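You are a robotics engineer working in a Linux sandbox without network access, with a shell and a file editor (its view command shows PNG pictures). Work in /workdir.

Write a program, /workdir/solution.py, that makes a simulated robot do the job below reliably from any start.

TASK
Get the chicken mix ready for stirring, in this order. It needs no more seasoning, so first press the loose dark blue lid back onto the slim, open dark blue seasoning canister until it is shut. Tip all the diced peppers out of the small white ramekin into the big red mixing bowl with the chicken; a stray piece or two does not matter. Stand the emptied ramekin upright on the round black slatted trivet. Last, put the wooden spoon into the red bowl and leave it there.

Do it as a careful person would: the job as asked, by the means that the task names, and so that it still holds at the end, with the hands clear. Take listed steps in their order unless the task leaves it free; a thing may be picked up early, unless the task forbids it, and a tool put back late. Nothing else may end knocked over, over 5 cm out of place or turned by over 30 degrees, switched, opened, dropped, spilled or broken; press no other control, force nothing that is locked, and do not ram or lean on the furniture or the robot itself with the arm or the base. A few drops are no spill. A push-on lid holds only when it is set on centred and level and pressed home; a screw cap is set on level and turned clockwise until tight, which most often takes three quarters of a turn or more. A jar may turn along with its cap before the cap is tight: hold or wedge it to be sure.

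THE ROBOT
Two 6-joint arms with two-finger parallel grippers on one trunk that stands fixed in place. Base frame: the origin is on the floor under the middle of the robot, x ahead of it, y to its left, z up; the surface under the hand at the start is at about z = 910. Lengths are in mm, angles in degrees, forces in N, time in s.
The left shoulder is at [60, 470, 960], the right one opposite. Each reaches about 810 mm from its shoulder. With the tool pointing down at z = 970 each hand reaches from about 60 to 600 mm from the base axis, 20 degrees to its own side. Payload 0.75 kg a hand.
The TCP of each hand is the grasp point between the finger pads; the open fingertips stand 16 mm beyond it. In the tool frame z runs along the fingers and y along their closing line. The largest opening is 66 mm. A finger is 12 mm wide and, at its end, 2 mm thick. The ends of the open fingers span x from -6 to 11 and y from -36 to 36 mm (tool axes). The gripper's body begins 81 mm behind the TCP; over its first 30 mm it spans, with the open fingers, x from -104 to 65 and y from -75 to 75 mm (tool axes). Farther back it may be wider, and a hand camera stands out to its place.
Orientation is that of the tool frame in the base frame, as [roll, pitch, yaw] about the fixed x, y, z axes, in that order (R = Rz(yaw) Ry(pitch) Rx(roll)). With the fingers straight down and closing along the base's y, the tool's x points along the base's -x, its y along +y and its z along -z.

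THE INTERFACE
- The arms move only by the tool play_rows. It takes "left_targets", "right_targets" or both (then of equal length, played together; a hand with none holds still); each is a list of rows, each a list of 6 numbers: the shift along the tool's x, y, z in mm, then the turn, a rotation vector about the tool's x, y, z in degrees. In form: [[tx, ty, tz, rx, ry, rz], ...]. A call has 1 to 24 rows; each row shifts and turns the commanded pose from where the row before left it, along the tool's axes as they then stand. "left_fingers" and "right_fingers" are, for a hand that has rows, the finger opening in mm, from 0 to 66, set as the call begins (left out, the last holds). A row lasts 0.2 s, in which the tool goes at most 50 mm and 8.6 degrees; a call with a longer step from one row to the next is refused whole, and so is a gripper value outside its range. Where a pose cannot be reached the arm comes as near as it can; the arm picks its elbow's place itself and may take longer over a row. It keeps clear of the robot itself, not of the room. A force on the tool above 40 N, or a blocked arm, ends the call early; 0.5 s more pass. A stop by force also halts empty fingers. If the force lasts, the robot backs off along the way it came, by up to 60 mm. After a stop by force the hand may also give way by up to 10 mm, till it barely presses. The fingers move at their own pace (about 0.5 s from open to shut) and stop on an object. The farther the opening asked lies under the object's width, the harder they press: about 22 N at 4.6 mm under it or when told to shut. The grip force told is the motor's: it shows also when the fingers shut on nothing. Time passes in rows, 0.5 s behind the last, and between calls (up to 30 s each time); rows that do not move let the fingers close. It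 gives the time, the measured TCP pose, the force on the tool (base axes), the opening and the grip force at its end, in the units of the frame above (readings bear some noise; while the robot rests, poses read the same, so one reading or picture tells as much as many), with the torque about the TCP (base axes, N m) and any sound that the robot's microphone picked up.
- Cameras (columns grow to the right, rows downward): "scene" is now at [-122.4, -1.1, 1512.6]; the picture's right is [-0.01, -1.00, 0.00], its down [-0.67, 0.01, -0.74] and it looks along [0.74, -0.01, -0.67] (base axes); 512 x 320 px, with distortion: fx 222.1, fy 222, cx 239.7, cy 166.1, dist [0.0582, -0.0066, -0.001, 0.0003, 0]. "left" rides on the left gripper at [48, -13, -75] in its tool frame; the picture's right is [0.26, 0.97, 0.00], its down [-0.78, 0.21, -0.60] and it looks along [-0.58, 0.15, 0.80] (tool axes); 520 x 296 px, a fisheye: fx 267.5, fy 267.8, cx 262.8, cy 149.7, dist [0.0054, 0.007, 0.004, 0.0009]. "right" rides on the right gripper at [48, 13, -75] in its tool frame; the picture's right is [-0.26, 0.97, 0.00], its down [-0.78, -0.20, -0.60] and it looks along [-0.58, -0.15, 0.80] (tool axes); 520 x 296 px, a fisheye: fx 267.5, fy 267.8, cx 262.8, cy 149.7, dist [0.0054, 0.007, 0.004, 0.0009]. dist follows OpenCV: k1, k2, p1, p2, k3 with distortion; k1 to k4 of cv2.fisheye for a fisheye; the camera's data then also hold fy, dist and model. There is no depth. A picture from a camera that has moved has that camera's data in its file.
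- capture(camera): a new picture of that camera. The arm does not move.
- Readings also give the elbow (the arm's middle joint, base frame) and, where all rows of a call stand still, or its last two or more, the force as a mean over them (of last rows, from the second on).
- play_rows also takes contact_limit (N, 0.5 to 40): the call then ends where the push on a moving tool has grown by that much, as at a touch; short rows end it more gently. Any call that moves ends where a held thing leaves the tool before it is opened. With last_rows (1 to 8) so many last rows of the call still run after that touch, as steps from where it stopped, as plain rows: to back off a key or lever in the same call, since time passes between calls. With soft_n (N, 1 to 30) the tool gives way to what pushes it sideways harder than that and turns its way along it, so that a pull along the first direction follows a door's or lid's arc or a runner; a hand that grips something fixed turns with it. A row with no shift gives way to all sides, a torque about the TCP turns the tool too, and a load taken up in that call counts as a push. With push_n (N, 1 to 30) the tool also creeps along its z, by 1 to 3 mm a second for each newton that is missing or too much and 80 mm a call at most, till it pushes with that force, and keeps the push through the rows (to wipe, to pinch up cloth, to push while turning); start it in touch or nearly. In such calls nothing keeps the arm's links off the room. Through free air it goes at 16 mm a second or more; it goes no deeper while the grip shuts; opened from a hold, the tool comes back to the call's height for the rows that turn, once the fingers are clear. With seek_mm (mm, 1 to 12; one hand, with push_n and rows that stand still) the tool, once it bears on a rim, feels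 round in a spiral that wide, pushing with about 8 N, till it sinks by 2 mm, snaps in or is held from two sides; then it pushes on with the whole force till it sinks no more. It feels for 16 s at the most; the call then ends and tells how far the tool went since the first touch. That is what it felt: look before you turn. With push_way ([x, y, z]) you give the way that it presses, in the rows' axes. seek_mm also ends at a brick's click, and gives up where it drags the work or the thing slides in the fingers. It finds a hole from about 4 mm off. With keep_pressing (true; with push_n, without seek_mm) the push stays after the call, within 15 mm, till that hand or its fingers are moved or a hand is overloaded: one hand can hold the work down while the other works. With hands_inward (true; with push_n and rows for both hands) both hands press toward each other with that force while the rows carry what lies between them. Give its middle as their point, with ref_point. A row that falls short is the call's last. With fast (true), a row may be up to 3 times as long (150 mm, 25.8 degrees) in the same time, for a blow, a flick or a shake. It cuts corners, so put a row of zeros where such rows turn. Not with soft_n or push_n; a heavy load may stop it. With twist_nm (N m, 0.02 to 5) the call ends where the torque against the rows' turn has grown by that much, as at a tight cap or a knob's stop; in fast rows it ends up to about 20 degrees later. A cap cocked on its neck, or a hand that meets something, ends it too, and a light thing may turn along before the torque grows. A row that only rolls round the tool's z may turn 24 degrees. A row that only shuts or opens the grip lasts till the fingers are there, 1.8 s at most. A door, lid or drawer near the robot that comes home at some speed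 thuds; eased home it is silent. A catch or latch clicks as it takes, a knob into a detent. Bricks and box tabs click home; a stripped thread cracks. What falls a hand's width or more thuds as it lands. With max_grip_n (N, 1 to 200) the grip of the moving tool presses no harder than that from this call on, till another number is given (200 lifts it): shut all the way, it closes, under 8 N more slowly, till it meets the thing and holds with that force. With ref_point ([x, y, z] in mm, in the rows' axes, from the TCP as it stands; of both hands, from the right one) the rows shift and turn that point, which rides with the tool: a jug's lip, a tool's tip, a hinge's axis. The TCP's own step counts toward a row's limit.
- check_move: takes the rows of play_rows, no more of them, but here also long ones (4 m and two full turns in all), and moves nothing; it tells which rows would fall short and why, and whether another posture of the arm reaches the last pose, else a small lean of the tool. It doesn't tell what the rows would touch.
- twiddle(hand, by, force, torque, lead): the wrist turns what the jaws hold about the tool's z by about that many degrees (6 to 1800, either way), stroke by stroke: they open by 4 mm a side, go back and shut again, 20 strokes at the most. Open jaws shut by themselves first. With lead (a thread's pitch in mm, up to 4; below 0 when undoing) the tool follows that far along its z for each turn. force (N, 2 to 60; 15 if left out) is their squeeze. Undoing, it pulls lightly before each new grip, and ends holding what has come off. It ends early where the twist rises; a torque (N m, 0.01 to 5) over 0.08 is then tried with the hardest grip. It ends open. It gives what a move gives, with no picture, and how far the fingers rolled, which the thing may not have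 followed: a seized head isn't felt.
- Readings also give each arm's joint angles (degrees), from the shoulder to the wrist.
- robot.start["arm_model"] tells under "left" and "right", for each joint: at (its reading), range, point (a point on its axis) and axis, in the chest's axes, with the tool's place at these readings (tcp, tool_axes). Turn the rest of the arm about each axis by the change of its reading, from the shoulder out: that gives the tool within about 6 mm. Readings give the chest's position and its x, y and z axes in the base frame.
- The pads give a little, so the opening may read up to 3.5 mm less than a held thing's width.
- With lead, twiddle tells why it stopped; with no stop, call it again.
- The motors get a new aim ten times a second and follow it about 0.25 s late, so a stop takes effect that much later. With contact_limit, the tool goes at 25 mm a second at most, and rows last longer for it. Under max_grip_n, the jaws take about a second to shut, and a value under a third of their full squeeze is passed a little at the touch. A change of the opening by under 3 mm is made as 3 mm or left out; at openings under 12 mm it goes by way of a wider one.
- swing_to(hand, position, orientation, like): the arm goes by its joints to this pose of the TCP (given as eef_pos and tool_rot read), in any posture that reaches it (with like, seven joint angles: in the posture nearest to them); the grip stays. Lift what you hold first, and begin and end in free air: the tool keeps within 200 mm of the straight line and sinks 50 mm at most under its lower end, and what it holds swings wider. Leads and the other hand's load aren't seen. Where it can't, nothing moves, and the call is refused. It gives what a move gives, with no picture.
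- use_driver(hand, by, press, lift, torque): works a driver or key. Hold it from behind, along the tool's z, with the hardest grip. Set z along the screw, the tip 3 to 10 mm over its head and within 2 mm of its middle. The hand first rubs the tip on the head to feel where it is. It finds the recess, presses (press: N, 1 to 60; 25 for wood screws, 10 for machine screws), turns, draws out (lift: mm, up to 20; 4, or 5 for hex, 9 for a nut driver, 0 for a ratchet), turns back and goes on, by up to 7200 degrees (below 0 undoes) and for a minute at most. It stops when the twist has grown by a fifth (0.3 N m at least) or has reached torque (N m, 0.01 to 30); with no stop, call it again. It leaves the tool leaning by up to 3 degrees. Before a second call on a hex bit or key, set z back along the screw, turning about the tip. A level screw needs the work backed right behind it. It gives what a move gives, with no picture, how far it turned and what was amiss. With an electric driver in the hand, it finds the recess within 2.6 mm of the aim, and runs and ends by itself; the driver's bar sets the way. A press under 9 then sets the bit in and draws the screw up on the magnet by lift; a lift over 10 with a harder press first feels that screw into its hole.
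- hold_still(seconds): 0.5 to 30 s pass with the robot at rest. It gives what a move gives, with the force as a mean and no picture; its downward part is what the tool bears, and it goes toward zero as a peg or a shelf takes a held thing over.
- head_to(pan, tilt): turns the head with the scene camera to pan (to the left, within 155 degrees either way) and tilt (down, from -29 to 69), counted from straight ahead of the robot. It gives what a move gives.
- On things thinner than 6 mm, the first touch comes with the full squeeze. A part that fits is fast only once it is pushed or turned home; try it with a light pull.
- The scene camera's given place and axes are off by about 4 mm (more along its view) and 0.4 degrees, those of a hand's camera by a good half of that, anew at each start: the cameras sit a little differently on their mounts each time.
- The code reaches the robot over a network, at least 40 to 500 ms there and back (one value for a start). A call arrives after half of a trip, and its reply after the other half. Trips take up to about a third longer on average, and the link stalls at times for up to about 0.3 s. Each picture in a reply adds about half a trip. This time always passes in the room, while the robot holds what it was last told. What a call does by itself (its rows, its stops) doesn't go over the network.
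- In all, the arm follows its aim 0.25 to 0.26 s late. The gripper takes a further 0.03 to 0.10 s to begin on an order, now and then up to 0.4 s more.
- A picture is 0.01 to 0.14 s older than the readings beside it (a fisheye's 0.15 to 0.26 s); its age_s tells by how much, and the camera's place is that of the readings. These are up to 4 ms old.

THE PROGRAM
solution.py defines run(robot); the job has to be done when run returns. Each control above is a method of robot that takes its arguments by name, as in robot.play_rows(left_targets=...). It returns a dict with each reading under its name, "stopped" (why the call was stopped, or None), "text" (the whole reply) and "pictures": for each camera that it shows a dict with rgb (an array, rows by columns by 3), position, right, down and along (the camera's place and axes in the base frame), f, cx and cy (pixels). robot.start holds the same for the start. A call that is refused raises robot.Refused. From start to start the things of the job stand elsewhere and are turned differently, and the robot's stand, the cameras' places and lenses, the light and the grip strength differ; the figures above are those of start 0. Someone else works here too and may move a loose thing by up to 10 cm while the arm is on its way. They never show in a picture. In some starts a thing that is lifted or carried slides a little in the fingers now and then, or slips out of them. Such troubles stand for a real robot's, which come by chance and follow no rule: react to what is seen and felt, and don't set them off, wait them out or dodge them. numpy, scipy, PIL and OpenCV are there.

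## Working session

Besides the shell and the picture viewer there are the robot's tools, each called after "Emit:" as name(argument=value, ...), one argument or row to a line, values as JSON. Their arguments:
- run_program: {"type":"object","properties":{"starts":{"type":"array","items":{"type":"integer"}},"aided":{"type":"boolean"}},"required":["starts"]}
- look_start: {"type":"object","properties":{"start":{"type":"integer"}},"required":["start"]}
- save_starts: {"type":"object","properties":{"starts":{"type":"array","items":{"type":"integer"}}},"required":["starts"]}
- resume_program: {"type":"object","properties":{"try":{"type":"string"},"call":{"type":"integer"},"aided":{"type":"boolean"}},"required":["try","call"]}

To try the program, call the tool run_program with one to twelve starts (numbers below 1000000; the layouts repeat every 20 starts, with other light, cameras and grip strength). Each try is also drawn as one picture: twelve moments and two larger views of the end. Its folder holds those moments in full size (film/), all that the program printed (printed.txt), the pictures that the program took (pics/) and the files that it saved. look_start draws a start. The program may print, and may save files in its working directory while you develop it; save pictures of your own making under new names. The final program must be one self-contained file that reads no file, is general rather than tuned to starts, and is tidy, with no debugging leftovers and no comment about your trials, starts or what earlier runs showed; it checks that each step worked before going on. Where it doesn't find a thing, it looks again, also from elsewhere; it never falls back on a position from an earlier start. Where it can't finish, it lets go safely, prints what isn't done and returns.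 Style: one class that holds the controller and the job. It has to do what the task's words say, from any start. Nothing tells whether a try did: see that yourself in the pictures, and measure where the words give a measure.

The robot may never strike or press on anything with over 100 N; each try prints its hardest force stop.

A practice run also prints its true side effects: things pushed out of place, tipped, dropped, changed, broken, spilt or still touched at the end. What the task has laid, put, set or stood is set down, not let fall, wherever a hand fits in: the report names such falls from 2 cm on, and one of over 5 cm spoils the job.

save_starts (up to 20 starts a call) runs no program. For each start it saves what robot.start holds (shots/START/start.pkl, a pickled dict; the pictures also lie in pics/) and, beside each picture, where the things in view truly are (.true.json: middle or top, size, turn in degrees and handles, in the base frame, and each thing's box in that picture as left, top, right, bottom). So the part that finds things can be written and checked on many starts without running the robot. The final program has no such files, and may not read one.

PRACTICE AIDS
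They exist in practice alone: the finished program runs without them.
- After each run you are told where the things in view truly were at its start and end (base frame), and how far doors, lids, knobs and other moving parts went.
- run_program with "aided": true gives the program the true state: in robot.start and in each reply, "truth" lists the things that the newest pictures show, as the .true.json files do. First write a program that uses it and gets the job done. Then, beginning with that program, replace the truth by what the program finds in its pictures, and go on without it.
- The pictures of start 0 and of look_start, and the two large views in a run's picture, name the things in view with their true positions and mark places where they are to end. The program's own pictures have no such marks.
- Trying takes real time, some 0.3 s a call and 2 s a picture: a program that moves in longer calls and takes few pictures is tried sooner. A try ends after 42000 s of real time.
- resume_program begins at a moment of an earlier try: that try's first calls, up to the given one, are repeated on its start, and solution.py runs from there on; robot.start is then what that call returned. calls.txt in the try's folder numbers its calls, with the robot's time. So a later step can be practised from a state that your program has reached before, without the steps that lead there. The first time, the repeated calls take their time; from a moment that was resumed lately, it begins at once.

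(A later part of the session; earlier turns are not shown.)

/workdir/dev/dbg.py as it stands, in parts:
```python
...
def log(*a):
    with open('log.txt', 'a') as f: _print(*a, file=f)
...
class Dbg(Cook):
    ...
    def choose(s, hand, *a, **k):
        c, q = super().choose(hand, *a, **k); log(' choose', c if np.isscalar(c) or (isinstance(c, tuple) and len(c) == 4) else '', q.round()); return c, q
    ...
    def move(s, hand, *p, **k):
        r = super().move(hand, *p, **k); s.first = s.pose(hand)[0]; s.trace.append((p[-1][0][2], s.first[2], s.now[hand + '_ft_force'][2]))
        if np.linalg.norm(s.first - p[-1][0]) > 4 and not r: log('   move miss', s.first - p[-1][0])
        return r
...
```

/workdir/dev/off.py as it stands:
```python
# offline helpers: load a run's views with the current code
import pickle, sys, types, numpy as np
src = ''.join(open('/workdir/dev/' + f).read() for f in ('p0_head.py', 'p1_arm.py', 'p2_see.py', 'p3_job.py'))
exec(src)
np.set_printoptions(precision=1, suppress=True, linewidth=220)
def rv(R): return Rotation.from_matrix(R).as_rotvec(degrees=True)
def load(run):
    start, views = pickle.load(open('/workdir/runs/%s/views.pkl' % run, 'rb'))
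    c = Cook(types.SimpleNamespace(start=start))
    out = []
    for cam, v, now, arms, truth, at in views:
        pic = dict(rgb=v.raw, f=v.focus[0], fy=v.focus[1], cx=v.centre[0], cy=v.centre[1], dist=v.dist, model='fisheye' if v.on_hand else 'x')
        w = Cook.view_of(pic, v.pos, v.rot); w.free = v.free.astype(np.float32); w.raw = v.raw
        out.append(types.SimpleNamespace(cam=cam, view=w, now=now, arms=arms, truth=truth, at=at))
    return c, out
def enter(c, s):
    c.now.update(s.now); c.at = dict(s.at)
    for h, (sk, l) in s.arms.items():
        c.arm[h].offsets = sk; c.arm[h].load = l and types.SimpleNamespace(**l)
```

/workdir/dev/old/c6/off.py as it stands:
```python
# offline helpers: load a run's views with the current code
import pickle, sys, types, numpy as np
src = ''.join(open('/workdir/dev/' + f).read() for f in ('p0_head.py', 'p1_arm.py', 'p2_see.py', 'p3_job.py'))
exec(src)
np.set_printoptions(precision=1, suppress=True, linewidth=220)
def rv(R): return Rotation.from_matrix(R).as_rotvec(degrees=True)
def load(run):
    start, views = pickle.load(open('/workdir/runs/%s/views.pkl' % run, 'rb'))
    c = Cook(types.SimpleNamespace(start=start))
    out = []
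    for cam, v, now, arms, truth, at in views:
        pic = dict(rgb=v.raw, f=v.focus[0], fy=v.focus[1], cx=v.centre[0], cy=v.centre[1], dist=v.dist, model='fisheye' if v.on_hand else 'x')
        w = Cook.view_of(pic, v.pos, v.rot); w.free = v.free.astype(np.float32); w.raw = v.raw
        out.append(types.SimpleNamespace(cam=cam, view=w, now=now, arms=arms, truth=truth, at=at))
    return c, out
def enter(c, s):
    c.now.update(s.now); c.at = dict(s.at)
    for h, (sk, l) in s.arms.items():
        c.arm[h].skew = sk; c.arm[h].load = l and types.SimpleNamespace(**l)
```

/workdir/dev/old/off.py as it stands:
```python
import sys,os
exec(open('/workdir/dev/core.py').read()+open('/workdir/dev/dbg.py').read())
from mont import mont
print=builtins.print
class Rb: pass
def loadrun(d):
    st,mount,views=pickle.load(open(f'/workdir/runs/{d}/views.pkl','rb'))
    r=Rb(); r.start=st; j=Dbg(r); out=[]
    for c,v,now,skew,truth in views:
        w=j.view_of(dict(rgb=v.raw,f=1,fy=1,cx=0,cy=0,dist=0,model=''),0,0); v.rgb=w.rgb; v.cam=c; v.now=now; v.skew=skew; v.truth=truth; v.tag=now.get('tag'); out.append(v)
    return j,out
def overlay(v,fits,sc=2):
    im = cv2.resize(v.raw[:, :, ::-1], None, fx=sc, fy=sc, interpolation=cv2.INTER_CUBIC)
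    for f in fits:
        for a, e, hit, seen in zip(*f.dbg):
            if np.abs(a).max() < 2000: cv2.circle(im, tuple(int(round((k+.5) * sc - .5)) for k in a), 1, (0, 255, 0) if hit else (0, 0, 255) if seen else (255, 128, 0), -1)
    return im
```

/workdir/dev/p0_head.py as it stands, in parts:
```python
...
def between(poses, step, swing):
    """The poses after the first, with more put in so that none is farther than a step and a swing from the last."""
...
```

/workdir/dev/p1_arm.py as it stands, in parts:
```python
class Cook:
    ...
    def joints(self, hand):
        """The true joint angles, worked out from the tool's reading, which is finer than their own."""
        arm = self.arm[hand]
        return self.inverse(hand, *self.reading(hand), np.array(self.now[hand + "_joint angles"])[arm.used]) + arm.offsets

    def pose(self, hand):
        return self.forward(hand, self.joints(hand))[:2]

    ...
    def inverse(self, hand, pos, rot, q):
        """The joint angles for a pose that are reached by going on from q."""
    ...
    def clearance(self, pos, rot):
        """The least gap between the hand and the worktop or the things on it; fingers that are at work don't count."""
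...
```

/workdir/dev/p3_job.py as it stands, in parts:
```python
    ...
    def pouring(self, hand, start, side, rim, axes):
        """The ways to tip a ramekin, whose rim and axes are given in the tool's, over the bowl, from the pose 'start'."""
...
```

View /workdir/dev/m.png

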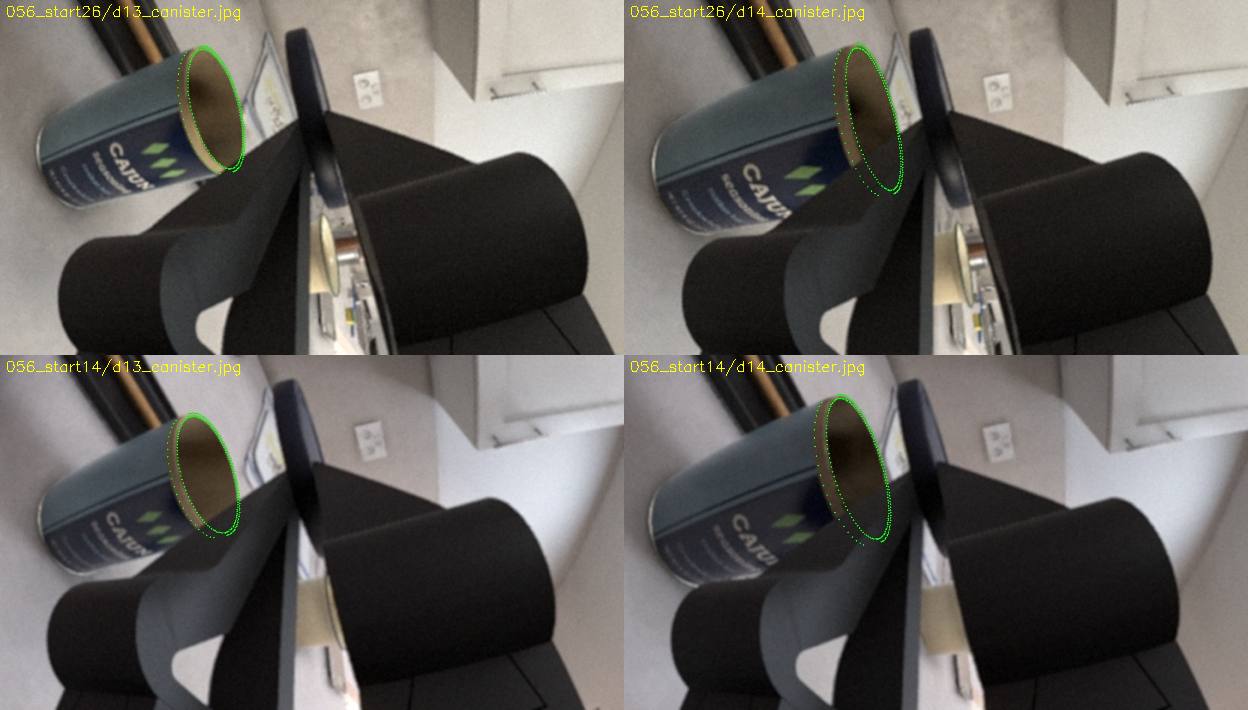

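```bash
cd /workdir; sed -n 3,16p runs/056_start26/log.txt | cut -c1-200; grep -h -A3 "sight v[0-9]* lid" runs/05[56]_start*/log.txt | grep "move miss" | tr -d '\n' | sed 's/   move miss//g'; echo; echo ==== 17; awk '/STEP tip/,/STEP stand/' runs/056_start17/log.txt | cut -c1-190 | head -48
```

```text
survey c2 lid [ 341.  -378.7] [1.  1.3]
 inside 122.6 true 120.0 [ 343.6 -379.7  910. ] score 0.88 match 1.00
 choose (1, array([-84.6, 149.7,   0. ]), np.float64(-84.53742006467768), 0) [ 18. -10. 115.   0.  75. 103.]
 travel      c4 t=5 pos [ 343.6 -376.5  990.2] lead [ 0.   0.5 -2.4] F [ 1.1 -0.8  5.3] w 44.0 g 0.0 q [ 18 -10 114   0  75 103]
 sight v2 lid [ 342.4 -382.7  909.6] err [ 2.4 -2.7 -0.9] off [ 0.6 -0.7 -0.7 -0.1  0.1  0. ] score 1.00 match 0.99/1
   move miss [0.8 0.5 5.3]
   STOP 8 play_rows stopped in row 17 (right hand): the force on the tool passed its limit at 40 N (the readin
PRINT could not shut the canister: stopped in row 17 (right hand): the force on the tool passed its limit at 40 N (the readings are from after the stop); the commanded pose is now the measured one
 travel      c11 t=17 pos [ 300.1 -470.6 1158.1] lead [-1.8 -2.4  2.8] F [ 2.   2.6 -7.6] w 66.0 g 0.0 q [  0 -19  91   0 109   0]
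survey c13 canister [ 410.4 -279.6] [10.4  0.4] bowl [399.  -47.3] [-1.   2.7]
survey c14 lid [ 265.3 -248.3] [1.3 1.7]
 inside 46.0 true 44.0 [ 267.  -249.1  910. ] score 0.90 match 1.00
 choose (1, array([-29. ,  19.1,   0. ]), np.float64(-33.38047882035317), 24) [ 69.  -7. 116. -24.  78. 108.]
 travel      c16 t=22 pos [ 238.7 -230.9  989.1] lead [ 0.7 -2.8 -6.8] F [1.  0.6 6.5] w 44.0 g 0.1 q [ 69  -7 116 -24  78 108]
 [ 3.2 -5.4  2.9] [ 3.  -0.8  3.4] [ 1.   0.9 -5.3] [ 1.4 -3.8  0.8] [-1.7 -1.5 -3.4] [ 3.7 -2.6  1.6] [ 4.5 -4.9  3.6] [ 4.1 -1.7  4.7] [-0.5  0.7 -4.2] [ 3.6 -8.1  2.1] [ 3.8 -0.3  3.6] [ 3.4 -5.3  3.5] [0.3 0.8 7.2] [5.3 0.5 8.6] [2.2 0.3 5.8] [4.6 2.4 7.2] [ 1.9 -4.   3.4] [3.3 0.2 4.1] [-0.1 -0.9 -5.7] [ 0.1 -0.3 -4.3] [0.8 0.5 5.3] [0.9 1.9 5.9] [11.5 -5.4  7.4] [ 1.2 -0.2  4.8] [  7.3 -10.1   5.4] [-0.4  0.4  4.2] [5.2 1.1 5.5]
==== 17
STEP tip the peppers into the bowl c106
 travel      c109 t=149 pos [ 300.3 -471.  1157.5] lead [-4.1 -6.3  4.7] F [11.3  0.6  7.8] w 65.8 g 0.0 q [  0 -19  91   0 109   0]
survey c110 ramekin [413.1 136. ] [ 3.1 -4. ] bowl [ 445.  -104.5] [-5.  -4.5] trivet [390.9 304.9] [ 0.9 -5.1]
 travel      c112 t=156 pos [ 345.2  169.  1033. ] lead [ 0.6  0.1 -2.1] F [1.6 0.4 7.2] w 18.2 g 0.0 q [  38  -12  120 -148  -34  -45]
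 sight v24 ramekin [409.4 139.8 910.3] err [-0.6 -0.2  0.3] off [ 0.   0.2 -0.3 -0.5  1.1 -0.4] score 0.99 match 1.00/2
 sight v25 ramekin [410.3 137.8 910.5] err [ 0.3 -2.2  0.5] off [ 0.   0.4 -0.4 -0.5  1.1 -0.5] score 0.98 match 1.00/1
 grip 0      c120 t=163 pos [369.3 122.1 963.9] lead [-7.4  0.7 -3.4] F [ 4.4  0.6 10.4] w 6.8 g 32.6 q [  42    2  119 -136  -21  -57]
   move miss [-2.1  0.9 -9.9]
 load v26 ramekin [  2.4 -43.5  -0.8] tilt [3.9 2.7] at [404.  141.6 972.4] w 6.5 g 33.0 match 1.00/1 | true ramekin [402.0, 141.0, 942.0] tilt 5 yaw -88.0 
   move miss [ 0.8  0.4 -9.1]
survey c124 bowl [ 444.9 -104.5] [-5.1 -4.5]
 choose  [  42.   -5.  100. -159.  -47.  -29.]
   move miss [ -1.3   0.3 -12.6]
 moved bowl False [0.6 0.  0. ] score 0.67
 load v29 ramekin [  2.4 -43.5  -0.7] tilt [4.5 2.3] at [ 421.3  -70.9 1100. ] w 6.5 g 33.5 match 1.00/1 | true ramekin [421.0, -72.0, 1070.0] tilt 5 yaw -96.0 
   STOP 128 play_rows stopped in row 15 (left hand): the force on the tool passed its limit at 40 N (the reading
PRINT could not tip the peppers into the bowl: stopped in row 15 (left hand): the force on the tool passed its limit at 40 N (the readings are from after the stop); the commanded pose is now
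   STOP 130 play_rows stopped in row 3 (left hand): the force on the tool passed its limit at 40 N (the readings
PRINT while clearing the left hand: stopped in row 3 (left hand): the force on the tool passed its limit at 40 N (the readings are from after the stop); the commanded pose is now the measure
   move miss [ 1.9 -5.   5.5]
   move miss [ 2.2 -5.8  6.6]
 grip 18     c136 t=187 pos [371.6 116.6 971.2] lead [-6.7  6.2 -6.5] F [-2.1  2.8 -0.5] w 18.5 g 0.1 q [  42    2  118 -134  -21  -58]
   move miss [ 1.8 -3.6 10.9]
LETGO ramekin [410.0, 133.0, 943.0] tilt 6 yaw -88.0 -> ramekin [410.0, 132.0, 939.0] tilt 0 yaw -88.0
   move miss [-1.6  0.3 11.5]
 travel      c141 t=196 pos [ 300.5  469.3 1157.9] lead [-2.1 -1.2  8.8] F [ 0.6 -0.7 -9.1] w 66.0 g 0.0 q [  0 -19  91   0 109   0]
survey c142 ramekin [411.1 122.5] [ 1.1 -9.5] bowl [ 444.6 -104.1] [-5.4 -4.1] trivet [390.8 304.8] [ 0.8 -5.2]
 travel      c144 t=202 pos [ 342.8  158.1 1032. ] lead [-4.8 -0.6 -2.6] F [1.  0.4 5.9] w 17.7 g 0.1 q [  40  -11  119 -147  -34  -47]
 sight v33 ramekin [409.  130.3 909.6] err [-1.  -1.7 -0.4] off [ 0.2  0.6 -0.6 -0.6  1.1 -0.6] score 1.00 match 1.00/1
 sight v34 ramekin [409.4 128.1 911.7] err [-0.6 -3.9  1.7] off [ 0.3  0.8 -0.9 -0.7  1.1 -0.6] score 0.85 match 1.00/1
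 grip 0      c151 t=208 pos [367.1 112.9 963.8] lead [-6.5  3.9 -1.2] F [ 2.6 -0.3  9.7] w 6.0 g 33.1 q [  43    3  117 -137  -22  -57]
   move miss [-1.5  1.1 -8.6]
 load v35 ramekin [  3.6 -43.8  -0.8] tilt [2.2 2.4] at [404.2 131.7 975.5] w 5.7 g 32.7 match 1.00/1 | true ramekin [404.0, 134.0, 946.0] tilt 4 yaw -85.0 
   move miss [ 0.1  0.7 -7.6]
survey c155 bowl [ 444.8 -104.2] [-5.2 -4.2]
 choose  [  43.   -4.   99. -158.  -46.  -31.]
   move miss [ -0.2  -1.1 -10.9]
 moved bowl False [-0.1 -0.2  0. ] score 0.66
 load v38 ramekin [  2.7 -44.    0.4] tilt [3.4 2.9] at [ 422.6  -72.  1099.6] w 5.5 g 33.4 match 1.00/1 | true ramekin [423.0, -70.0, 1071.0] tilt 5 yaw -91.0 
   STOP 159 play_rows stopped in row 15 (left hand): the force on the tool passed its limit at 40 N (the reading
PRINT could not tip the peppers into the bowl: stopped in row 15 (left hand): the force on the tool passed its limit at 40 N (the readings are from after the stop); the commanded pose is now
   move miss [ 0.5 -1.9  7.5]
   move miss [ 0.3 -1.   7.3]
 grip 18     c165 t=230 pos [366.6 111.5 971.3] lead [-3.8  5.1 -5.7] F [ 0.8 -1.3  1.7] w 18.5 g 0.0 q [  43    3  117 -135  -22  -58]
   move miss [-0.4 -0.4 11.7]
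LETGO ramekin [408.0, 130.0, 944.0] tilt 7 yaw -85.0 -> ramekin [407.0, 129.0, 939.0] tilt 0 yaw -85.0
   move miss [-3.   2.9 10.9]
 travel      c170 t=239 pos [ 299.9  470.3 1157.7] lead [-4.1 -0.4  8.7] F [ 2.3 -1.4 -9.2] w 65.8 g 0.1 q [  0 -19  91   0 109   0]
```

```bash
cd /workdir; grep -h "^ grip 0" runs/05[56]_start*/log.txt | awk '{print}' | grep -E "pos \[ ?[0-9.]+ +[0-9]" | sed 's/.*pos/pos/; s/lead.*F/F/' | cut -c1-120; grep -E "^(12[7-9]|130) " runs/056_start17/calls.txt; ls runs/056_start17/film; cat > dev/t_pour.py <<'EOF'
exec(open('off.py').read())
c,V=load('056_start17'); s=V[27]; enter(c,s); c.edge=270
enter(c,V[29]); c.side=-1
l=c.arm['left'].load
for side in (1,-1):
  try:
    poses,_=c.choose('left', c.pouring('left', c.pose('left'), side, l.pos, l.rot), c.joints('left'))
  except RuntimeError: continue
  q=c.joints('left'); print(side)
  for k,p in enumerate(between([c.pose('left'),*poses[1:]],12,3.5)):
    q=c.inverse('left',*p,q)
    if k%4==2: print(k+1,p[0],q.round(),'gap %.0f'%c.clearance(*p), 'wrist',p[0]-200*p[1][:,2])
print(c.at)
EOF
cd dev; python3 t_pour.py
```

```text
pos [496.  338.7 963.1] F [ 1.8 -0.8 10.8] w 6.2 g 29.5 q [ 10   1 121  47  22 120]
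pos [444.9 220.7 964.1] F [-2.3  2.1  8.1] w 7.6 g 33.6 q [ 26   1 120  46  21 121]
pos [396.3 223.1 963.6] F [-3.4  0.3  6.9] w 7.4 g 27.3 q [ 29  -6 128  49  21 116]
pos [385.1 208.1 964.8] F [ 0.3  2.3 12.1] w 7.0 g 33.2 q [ 31  -6 128  51  23 113]
pos [394.  272.8 965.4] F [-0.7  1.6 13.4] w 7.5 g 25.8 q [ 21 -11 134  52  23 112]
pos [393.  218.6 964.6] F [-2.7 -0.9  7.5] w 7.5 g 33.5 q [ 29  -6 128  51  22 113]
pos [396.3 220.  963.6] F [-2.7  0.4  7.5] w 7.3 g 29.4 q [ 29  -5 128  50  22 114]
pos [396.1 278.2 962.8] F [0.5 0.7 7.5] w 7.8 g 20.2 q [ 20 -11 134  52  23 111]
pos [395.  219.2 963. ] F [0.2 1.  9.4] w 7.4 g 20.0 q [ 29  -5 128  50  22 115]
pos [390.9 217.1 962.6] F [-5.1  0.5  4.2] w 7.2 g 30.2 q [ 30  -6 128  50  22 115]
pos [392.7 225.1 960.2] F [-2.3  1.4  3.9] w 6.9 g 33.1 q [ 28  -6 129  50  22 115]
pos [390.4 229.8 961.7] F [ 0.4  1.1 11.7] w 7.9 g 32.8 q [ 28  -7 130  52  23 112]
pos [369.3 122.1 963.9] F [ 4.4  0.6 10.4] w 6.8 g 32.6 q [  42    2  119 -136  -21  -57]
pos [367.1 112.9 963.8] F [ 2.6 -0.3  9.7] w 6.0 g 33.1 q [  43    3  117 -137  -22  -57]
pos [365.2 111.  963.1] F [-2.6  1.6  7.1] w 6.0 g 33.0 q [  44    3  117 -137  -21  -56]
pos [399.7 226.5 963.6] F [-0.9 -0.2  6.4] w 7.3 g 33.1 q [ 28  -6 128  50  22 115]
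pos [332.7 254.8 963.5] F [-1.4 -1.3  9.2] w 7.6 g 32.9 q [  44  -20  142  -35   16 -137]
pos [328.3 250.9 960.6] F [-2.2 -2.2  6.5] w 7.7 g 33.0 q [  45  -20  143  -38   16 -134]
pos [288.8 212.3 960.9] F [-1.9 -2.   7.3] w 7.6 g 33.2 q [  53  -20  143  -34   15 -139]
pos [400.8 224.8 966.1] F [-2.3  1.2 11.1] w 7.2 g 33.5 q [ 28  -6 128  49  22 116]
127 170.7 s capture
128 174.2 s play_rows
129 175.4 s play_rows
130 176.4 s play_rows
00_0s.png
01_19s.png
02_40s.png
03_78s.png
04_115s.png
05_157s.png
06_180s.png
07_228s.png
08_318s.png
09_347s.png
10_373s.png
11_399s.png
1
3 [ 383.2  -88.2 1108.2] [  57.   34.   43. -167.  -60.   -6.] gap 67 wrist [ 339.1   47.3 1248.6]
7 [ 387.9  -93.9 1121.3] [  56.   35.   38. -167.  -60.    7.] gap 76 wrist [ 341.3   46.1 1256.4]
11 [ 393.9  -97.3 1129.1] [  56.   36.   37. -166.  -59.   19.] gap 83 wrist [ 345.5   47.9 1257.7]
15 [ 401.4  -98.5 1131.5] [  55.   35.   40. -164.  -55.   31.] gap 88 wrist [ 351.2   52.8 1252.2]
19 [ 409.2  -98.5 1131.6] [  54.   33.   44. -161.  -49.   41.] gap 87 wrist [ 356.5   58.5 1243.7]
23 [ 418.   -94.9 1125.2] [  53.   31.   51. -155.  -42.   48.] gap 76 wrist [ 364.1   69.1 1226.2]
27 [ 426.8  -91.2 1118.8] [  52.   30.   57. -149.  -35.   55.] gap 66 wrist [ 369.1   78.  1208.4]
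31 [ 434.1  -85.2 1110. ] [  50.   28.   63. -137.  -30.   54.] gap 46 wrist [ 376.7   90.2 1187.1]
35 [ 441.4  -79.3 1101.3] [  49.   28.   69. -121.  -25.   51.] gap 30 wrist [ 381.7  100.6 1165.3]
39 [ 447.7  -73.5 1098.6] [  48.   27.   72. -104.  -24.   45.] gap 22 wrist [ 386.8  110.3 1148.6]
43 [ 452.9  -68.  1101.9] [ 47.  27.  75. -87. -25.  41.] gap 24 wrist [ 391.7  119.3 1136.4]
47 [ 458.1  -62.4 1105.3] [ 46.  27.  78. -72. -26.  38.] gap 21 wrist [ 393.9  126.  1124.3]
51 [ 460.5  -60.6 1111.6] [ 45.  28.  79. -62. -31.  40.] gap 20 wrist [ 398.5  129.6 1113.3]
55 [ 462.8  -58.7 1117.9] [ 45.  29.  80. -52. -35.  43.] gap 20 wrist [ 400.2  130.6 1102.1]
{'canister': array([ 454.2, -329.5,  910. ]), 'bowl': array([ 444.9, -104.5,  910. ]), 'lid': array([ 454.2, -329.5, 1016.5]), 'ramekin': array([410.3, 137.8, 910.5]), 'trivet': array([390.9, 304.9, 910. ])}
```

```bash
cd /workdir; python3 - <<'EOF'
import glob,re,numpy as np
R=[]
for f in glob.glob('runs/05[0-8]_start*/log.txt'):
    for l in open(f):
        m=re.search(r'^ (travel|grip \d+) .*F \[(.*?)\].* q \[(.*?)\]',l)
        if m: R.append((np.linalg.norm(np.array(m.group(2).split(),float)),*map(int,m.group(3).split())))
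R=np.array(R)
for lo,hi in ((0,40),(40,50),(50,60),(60,70),(70,80),(80,100),(100,130),(130,180)):
    s=R[(R[:,3]>=lo)&(R[:,3]<hi),0]
    if len(s): print(lo,hi,len(s),'median %.0f max %.0f'%(np.median(s),s.max()))
EOF
grep -h " choose" runs/05[56]_start*/log.txt | python3 -c "
import sys,re
from collections import Counter
c=Counter()
for l in sys.stdin:
    q=re.findall(r'\[([^\[\]]*)\]',l)[-1].split(); c[int(float(q[2]))//10*10]+=1
print(sorted(c.items()))"; cat dev/t_plan.py; awk '/STEP put/,0' runs/056_start22/log.txt | cut -c1-200 | head -22
```

```text
0 40 5 median 9 max 28
40 50 18 median 9 max 33
50 60 36 median 15 max 33
60 70 8 median 9 max 22
70 80 31 median 6 max 25
80 100 340 median 12 max 24
100 130 278 median 7 max 18
130 180 124 median 7 max 14
[(30, 8), (40, 11), (50, 22), (60, 3), (70, 8), (80, 28), (90, 82), (100, 34), (110, 34), (120, 61), (130, 28), (140, 1)]
exec(open('off.py').read())
import time
c,V=load('021_start5')
base=dict(canister=(400,-280),lid=(340,-380),ramekin=(360,190),bowl=(400,-50),trivet=(340,360),spoon=(537,-453))
for d in ((0,0),(0,100),(0,-50),(100,100),(50,0),(50,-50)):
    c.at={k:np.array([v[0]+d[0],v[1]+d[1],910.]) for k,v in base.items()}; c.axes["spoon"]=turn(Z,-89)
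    t=time.time(); hand='left'; foot=c.at['ramekin']; options=[]; c.arm[hand].load=None
    for offset, side in product(range(-100, 101, 10), (1, -1)):
        heading = c.bearing(hand, foot) + offset
        options.append((0.1 * abs(offset), (heading, side), [c.pinch(foot, heading, side, up) for up in (70, 0)]))
    for (heading, side), q in c.ways(hand, options):
        pos, rot = c.pinch(foot, heading, side); held = rot.T @ (foot + 58 * Z - pos), rot.T
        w=next(c.ways(hand, c.pouring(hand, (pos, rot), side, *held), q),None)
        if w: break
    else: print(d,'no pour',time.time()-t); continue
    poses=w[0]; qq=q
    print(d,'off',round(heading-c.bearing(hand,foot)),side,q.round(),'%.1fs'%(time.time()-t))
    for p,r in between([(pos,rot),poses[0]],100,20): qq=c.inverse(hand,p,r,qq)
    q0=qq
    for p,r in poses:
        qq=c.inverse(hand,p,r,qq); u=r@held[1][:,2]; rim=p+r@held[0]; low=rim+44*unit(-Z+u[2]*u+1e-6)
        if d==(0,0) or p is poses[-1][0]: print('    ',p.round(),'tilt %.0f'%np.degrees(np.arccos(min(u[2],1))),'lip',(low-c.at['bowl']).round(),qq.round(),'span %.0f'%np.linalg.norm(c.wrist(hand,p,r)))
    c.arm[hand].load=types.SimpleNamespace(name='ramekin')
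    w=next(c.ways(hand,c.standing(hand,poses[0],*held),q0),None); print('    stand',w and (w[0][0].round(),round(heading_of(w[0][1][:,2]))))
    t=time.time(); hand='right'
    options = [(0.2 * (grip[0] - 88) + 0.2 * abs(grip[2]) + 0.8 * abs(grip[3]), grip, [c.spoon_grip(*grip, up) for up in (60, 0)])
                   for grip in product((88, 125), (0, 180), range(-30, 46, 15), range(-24, 25, 8))]
    for grip, q in c.ways(hand, options):
        pos, rot = c.spoon_grip(*grip); ax=rot.T @ c.axes["spoon"]
        w=next(c.ways(hand, c.laying(hand, (pos, rot), rot.T @ (c.at["spoon"] + 10 * Z - pos), ax), q),None)
        if w: sp=w[0][1]@ax; print('    spoon',grip,q.round(),'lay',w[0][0].round(),'yaw %.0f roll %.0f'%(heading_of(sp[:,0]),np.degrees(np.arcsin(sp[2,1]/.94))),'%.1fs'%(time.time()-t)); break
    else: print('    no spoon',time.time()-t)
STEP put the spoon into the bowl c197
 travel      c200 t=356 pos [ 299.7  470.7 1157.6] lead [-0.9  3.4 12.2] F [-0.4 -2.1 -8.4] w 65.9 g 0.0 q [  0 -19  91   0 109   0]
survey c201 bowl [396.5  47.7] [-3.5 -2.3]
SPOON in False 0.00 spoon [537.0, -245.0, 922.0] tilt 0 yaw -89.0
survey c202 spoon [ 549.1 -361.4] [10.2 -8. ]
 travel      c204 t=362 pos [ 548.  -278.  1030.2] lead [-0.8  5.2  0.8] F [4.3 0.6 8.2] w 28.1 g 0.1 q [ 16  32  49  14  94 108]
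 sight v50 spoon [ 539.9 -357.2  908. ] err [ 1.  -3.7 -2. ] off [-0.7 -0.1  0.3  0.7 -0.2  0.5] score 0.95 match 0.87/8
 sight v51 spoon [ 540.7 -355.   908.2] err [ 1.8 -1.5 -1.8] off [-0.7 -0.1  0.3  0.7 -0.2  0.5] score 0.94 match 0.74/8
   move miss [1.2 0.8 4.2]
 lower 6 calls, end [ 1.2  1.  -0.2] 9/-0.3/6 5/-0.6/7 1/-0.2/6 -2/1.4/14 -5/4.2/15 -0/0.2/1
 grip 0      c215 t=378 pos [ 538.7 -270.9  929.5] lead [ 0.5  4.8 12.8] F [1.  0.  0.4] w 9.9 g 33.0 q [ 17  32  70  15  74 101]
   move miss [-0.3  0.2 -4.3]
 load v52 spoon [-84.1  -1.3 -11.2] tilt [-2.6  4.9] at [ 539.3 -355.8  941.3] w 9.9 g 33.2 match 0.39/10 | true spoon [535.0, -245.0, 945.0] tilt 2 yaw -88.0 
 load v53 spoon [-84.1  -1.3 -11.2] tilt [-2.6  4.8] at [ 537.  -356.1 1067.1] w 9.9 g 33.5 match 0.40/10 | true spoon [533.0, -245.0, 1071.0] tilt 3 yaw -88.0 
 moved bowl False [ 0.1 -0.1  0. ] score 0.85
 choose  [ 17.  33.  38.  15. 104. 109.]
 moved bowl False [0.  0.5 0. ] score 0.75
 load v56 spoon [-84.1  -1.3 -11.2] tilt [ -4.7 -18.5] at [ 370.4    2.8 1042. ] w 9.9 g 33.0 match 0.43/10 | true spoon [393.0, 99.0, 1088.0] tilt 24 yaw -106.0 
   STOP 225 play_rows stopped in row 2 (right hand): the force on the tool passed its limit at 40 N (the reading
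 lower 2 calls, end [0.4 0.1 9.6] 18/-1.4/-3
PRINT could not put the spoon into the bowl: stopped in row 2 (right hand): the force on the tool passed its limit at 40 N (the readings are from after the stop); the commanded pose is now the measure
   STOP 226 play_rows stopped in row 3 (right hand): the force on the tool passed its limit at 40 N (the reading
```

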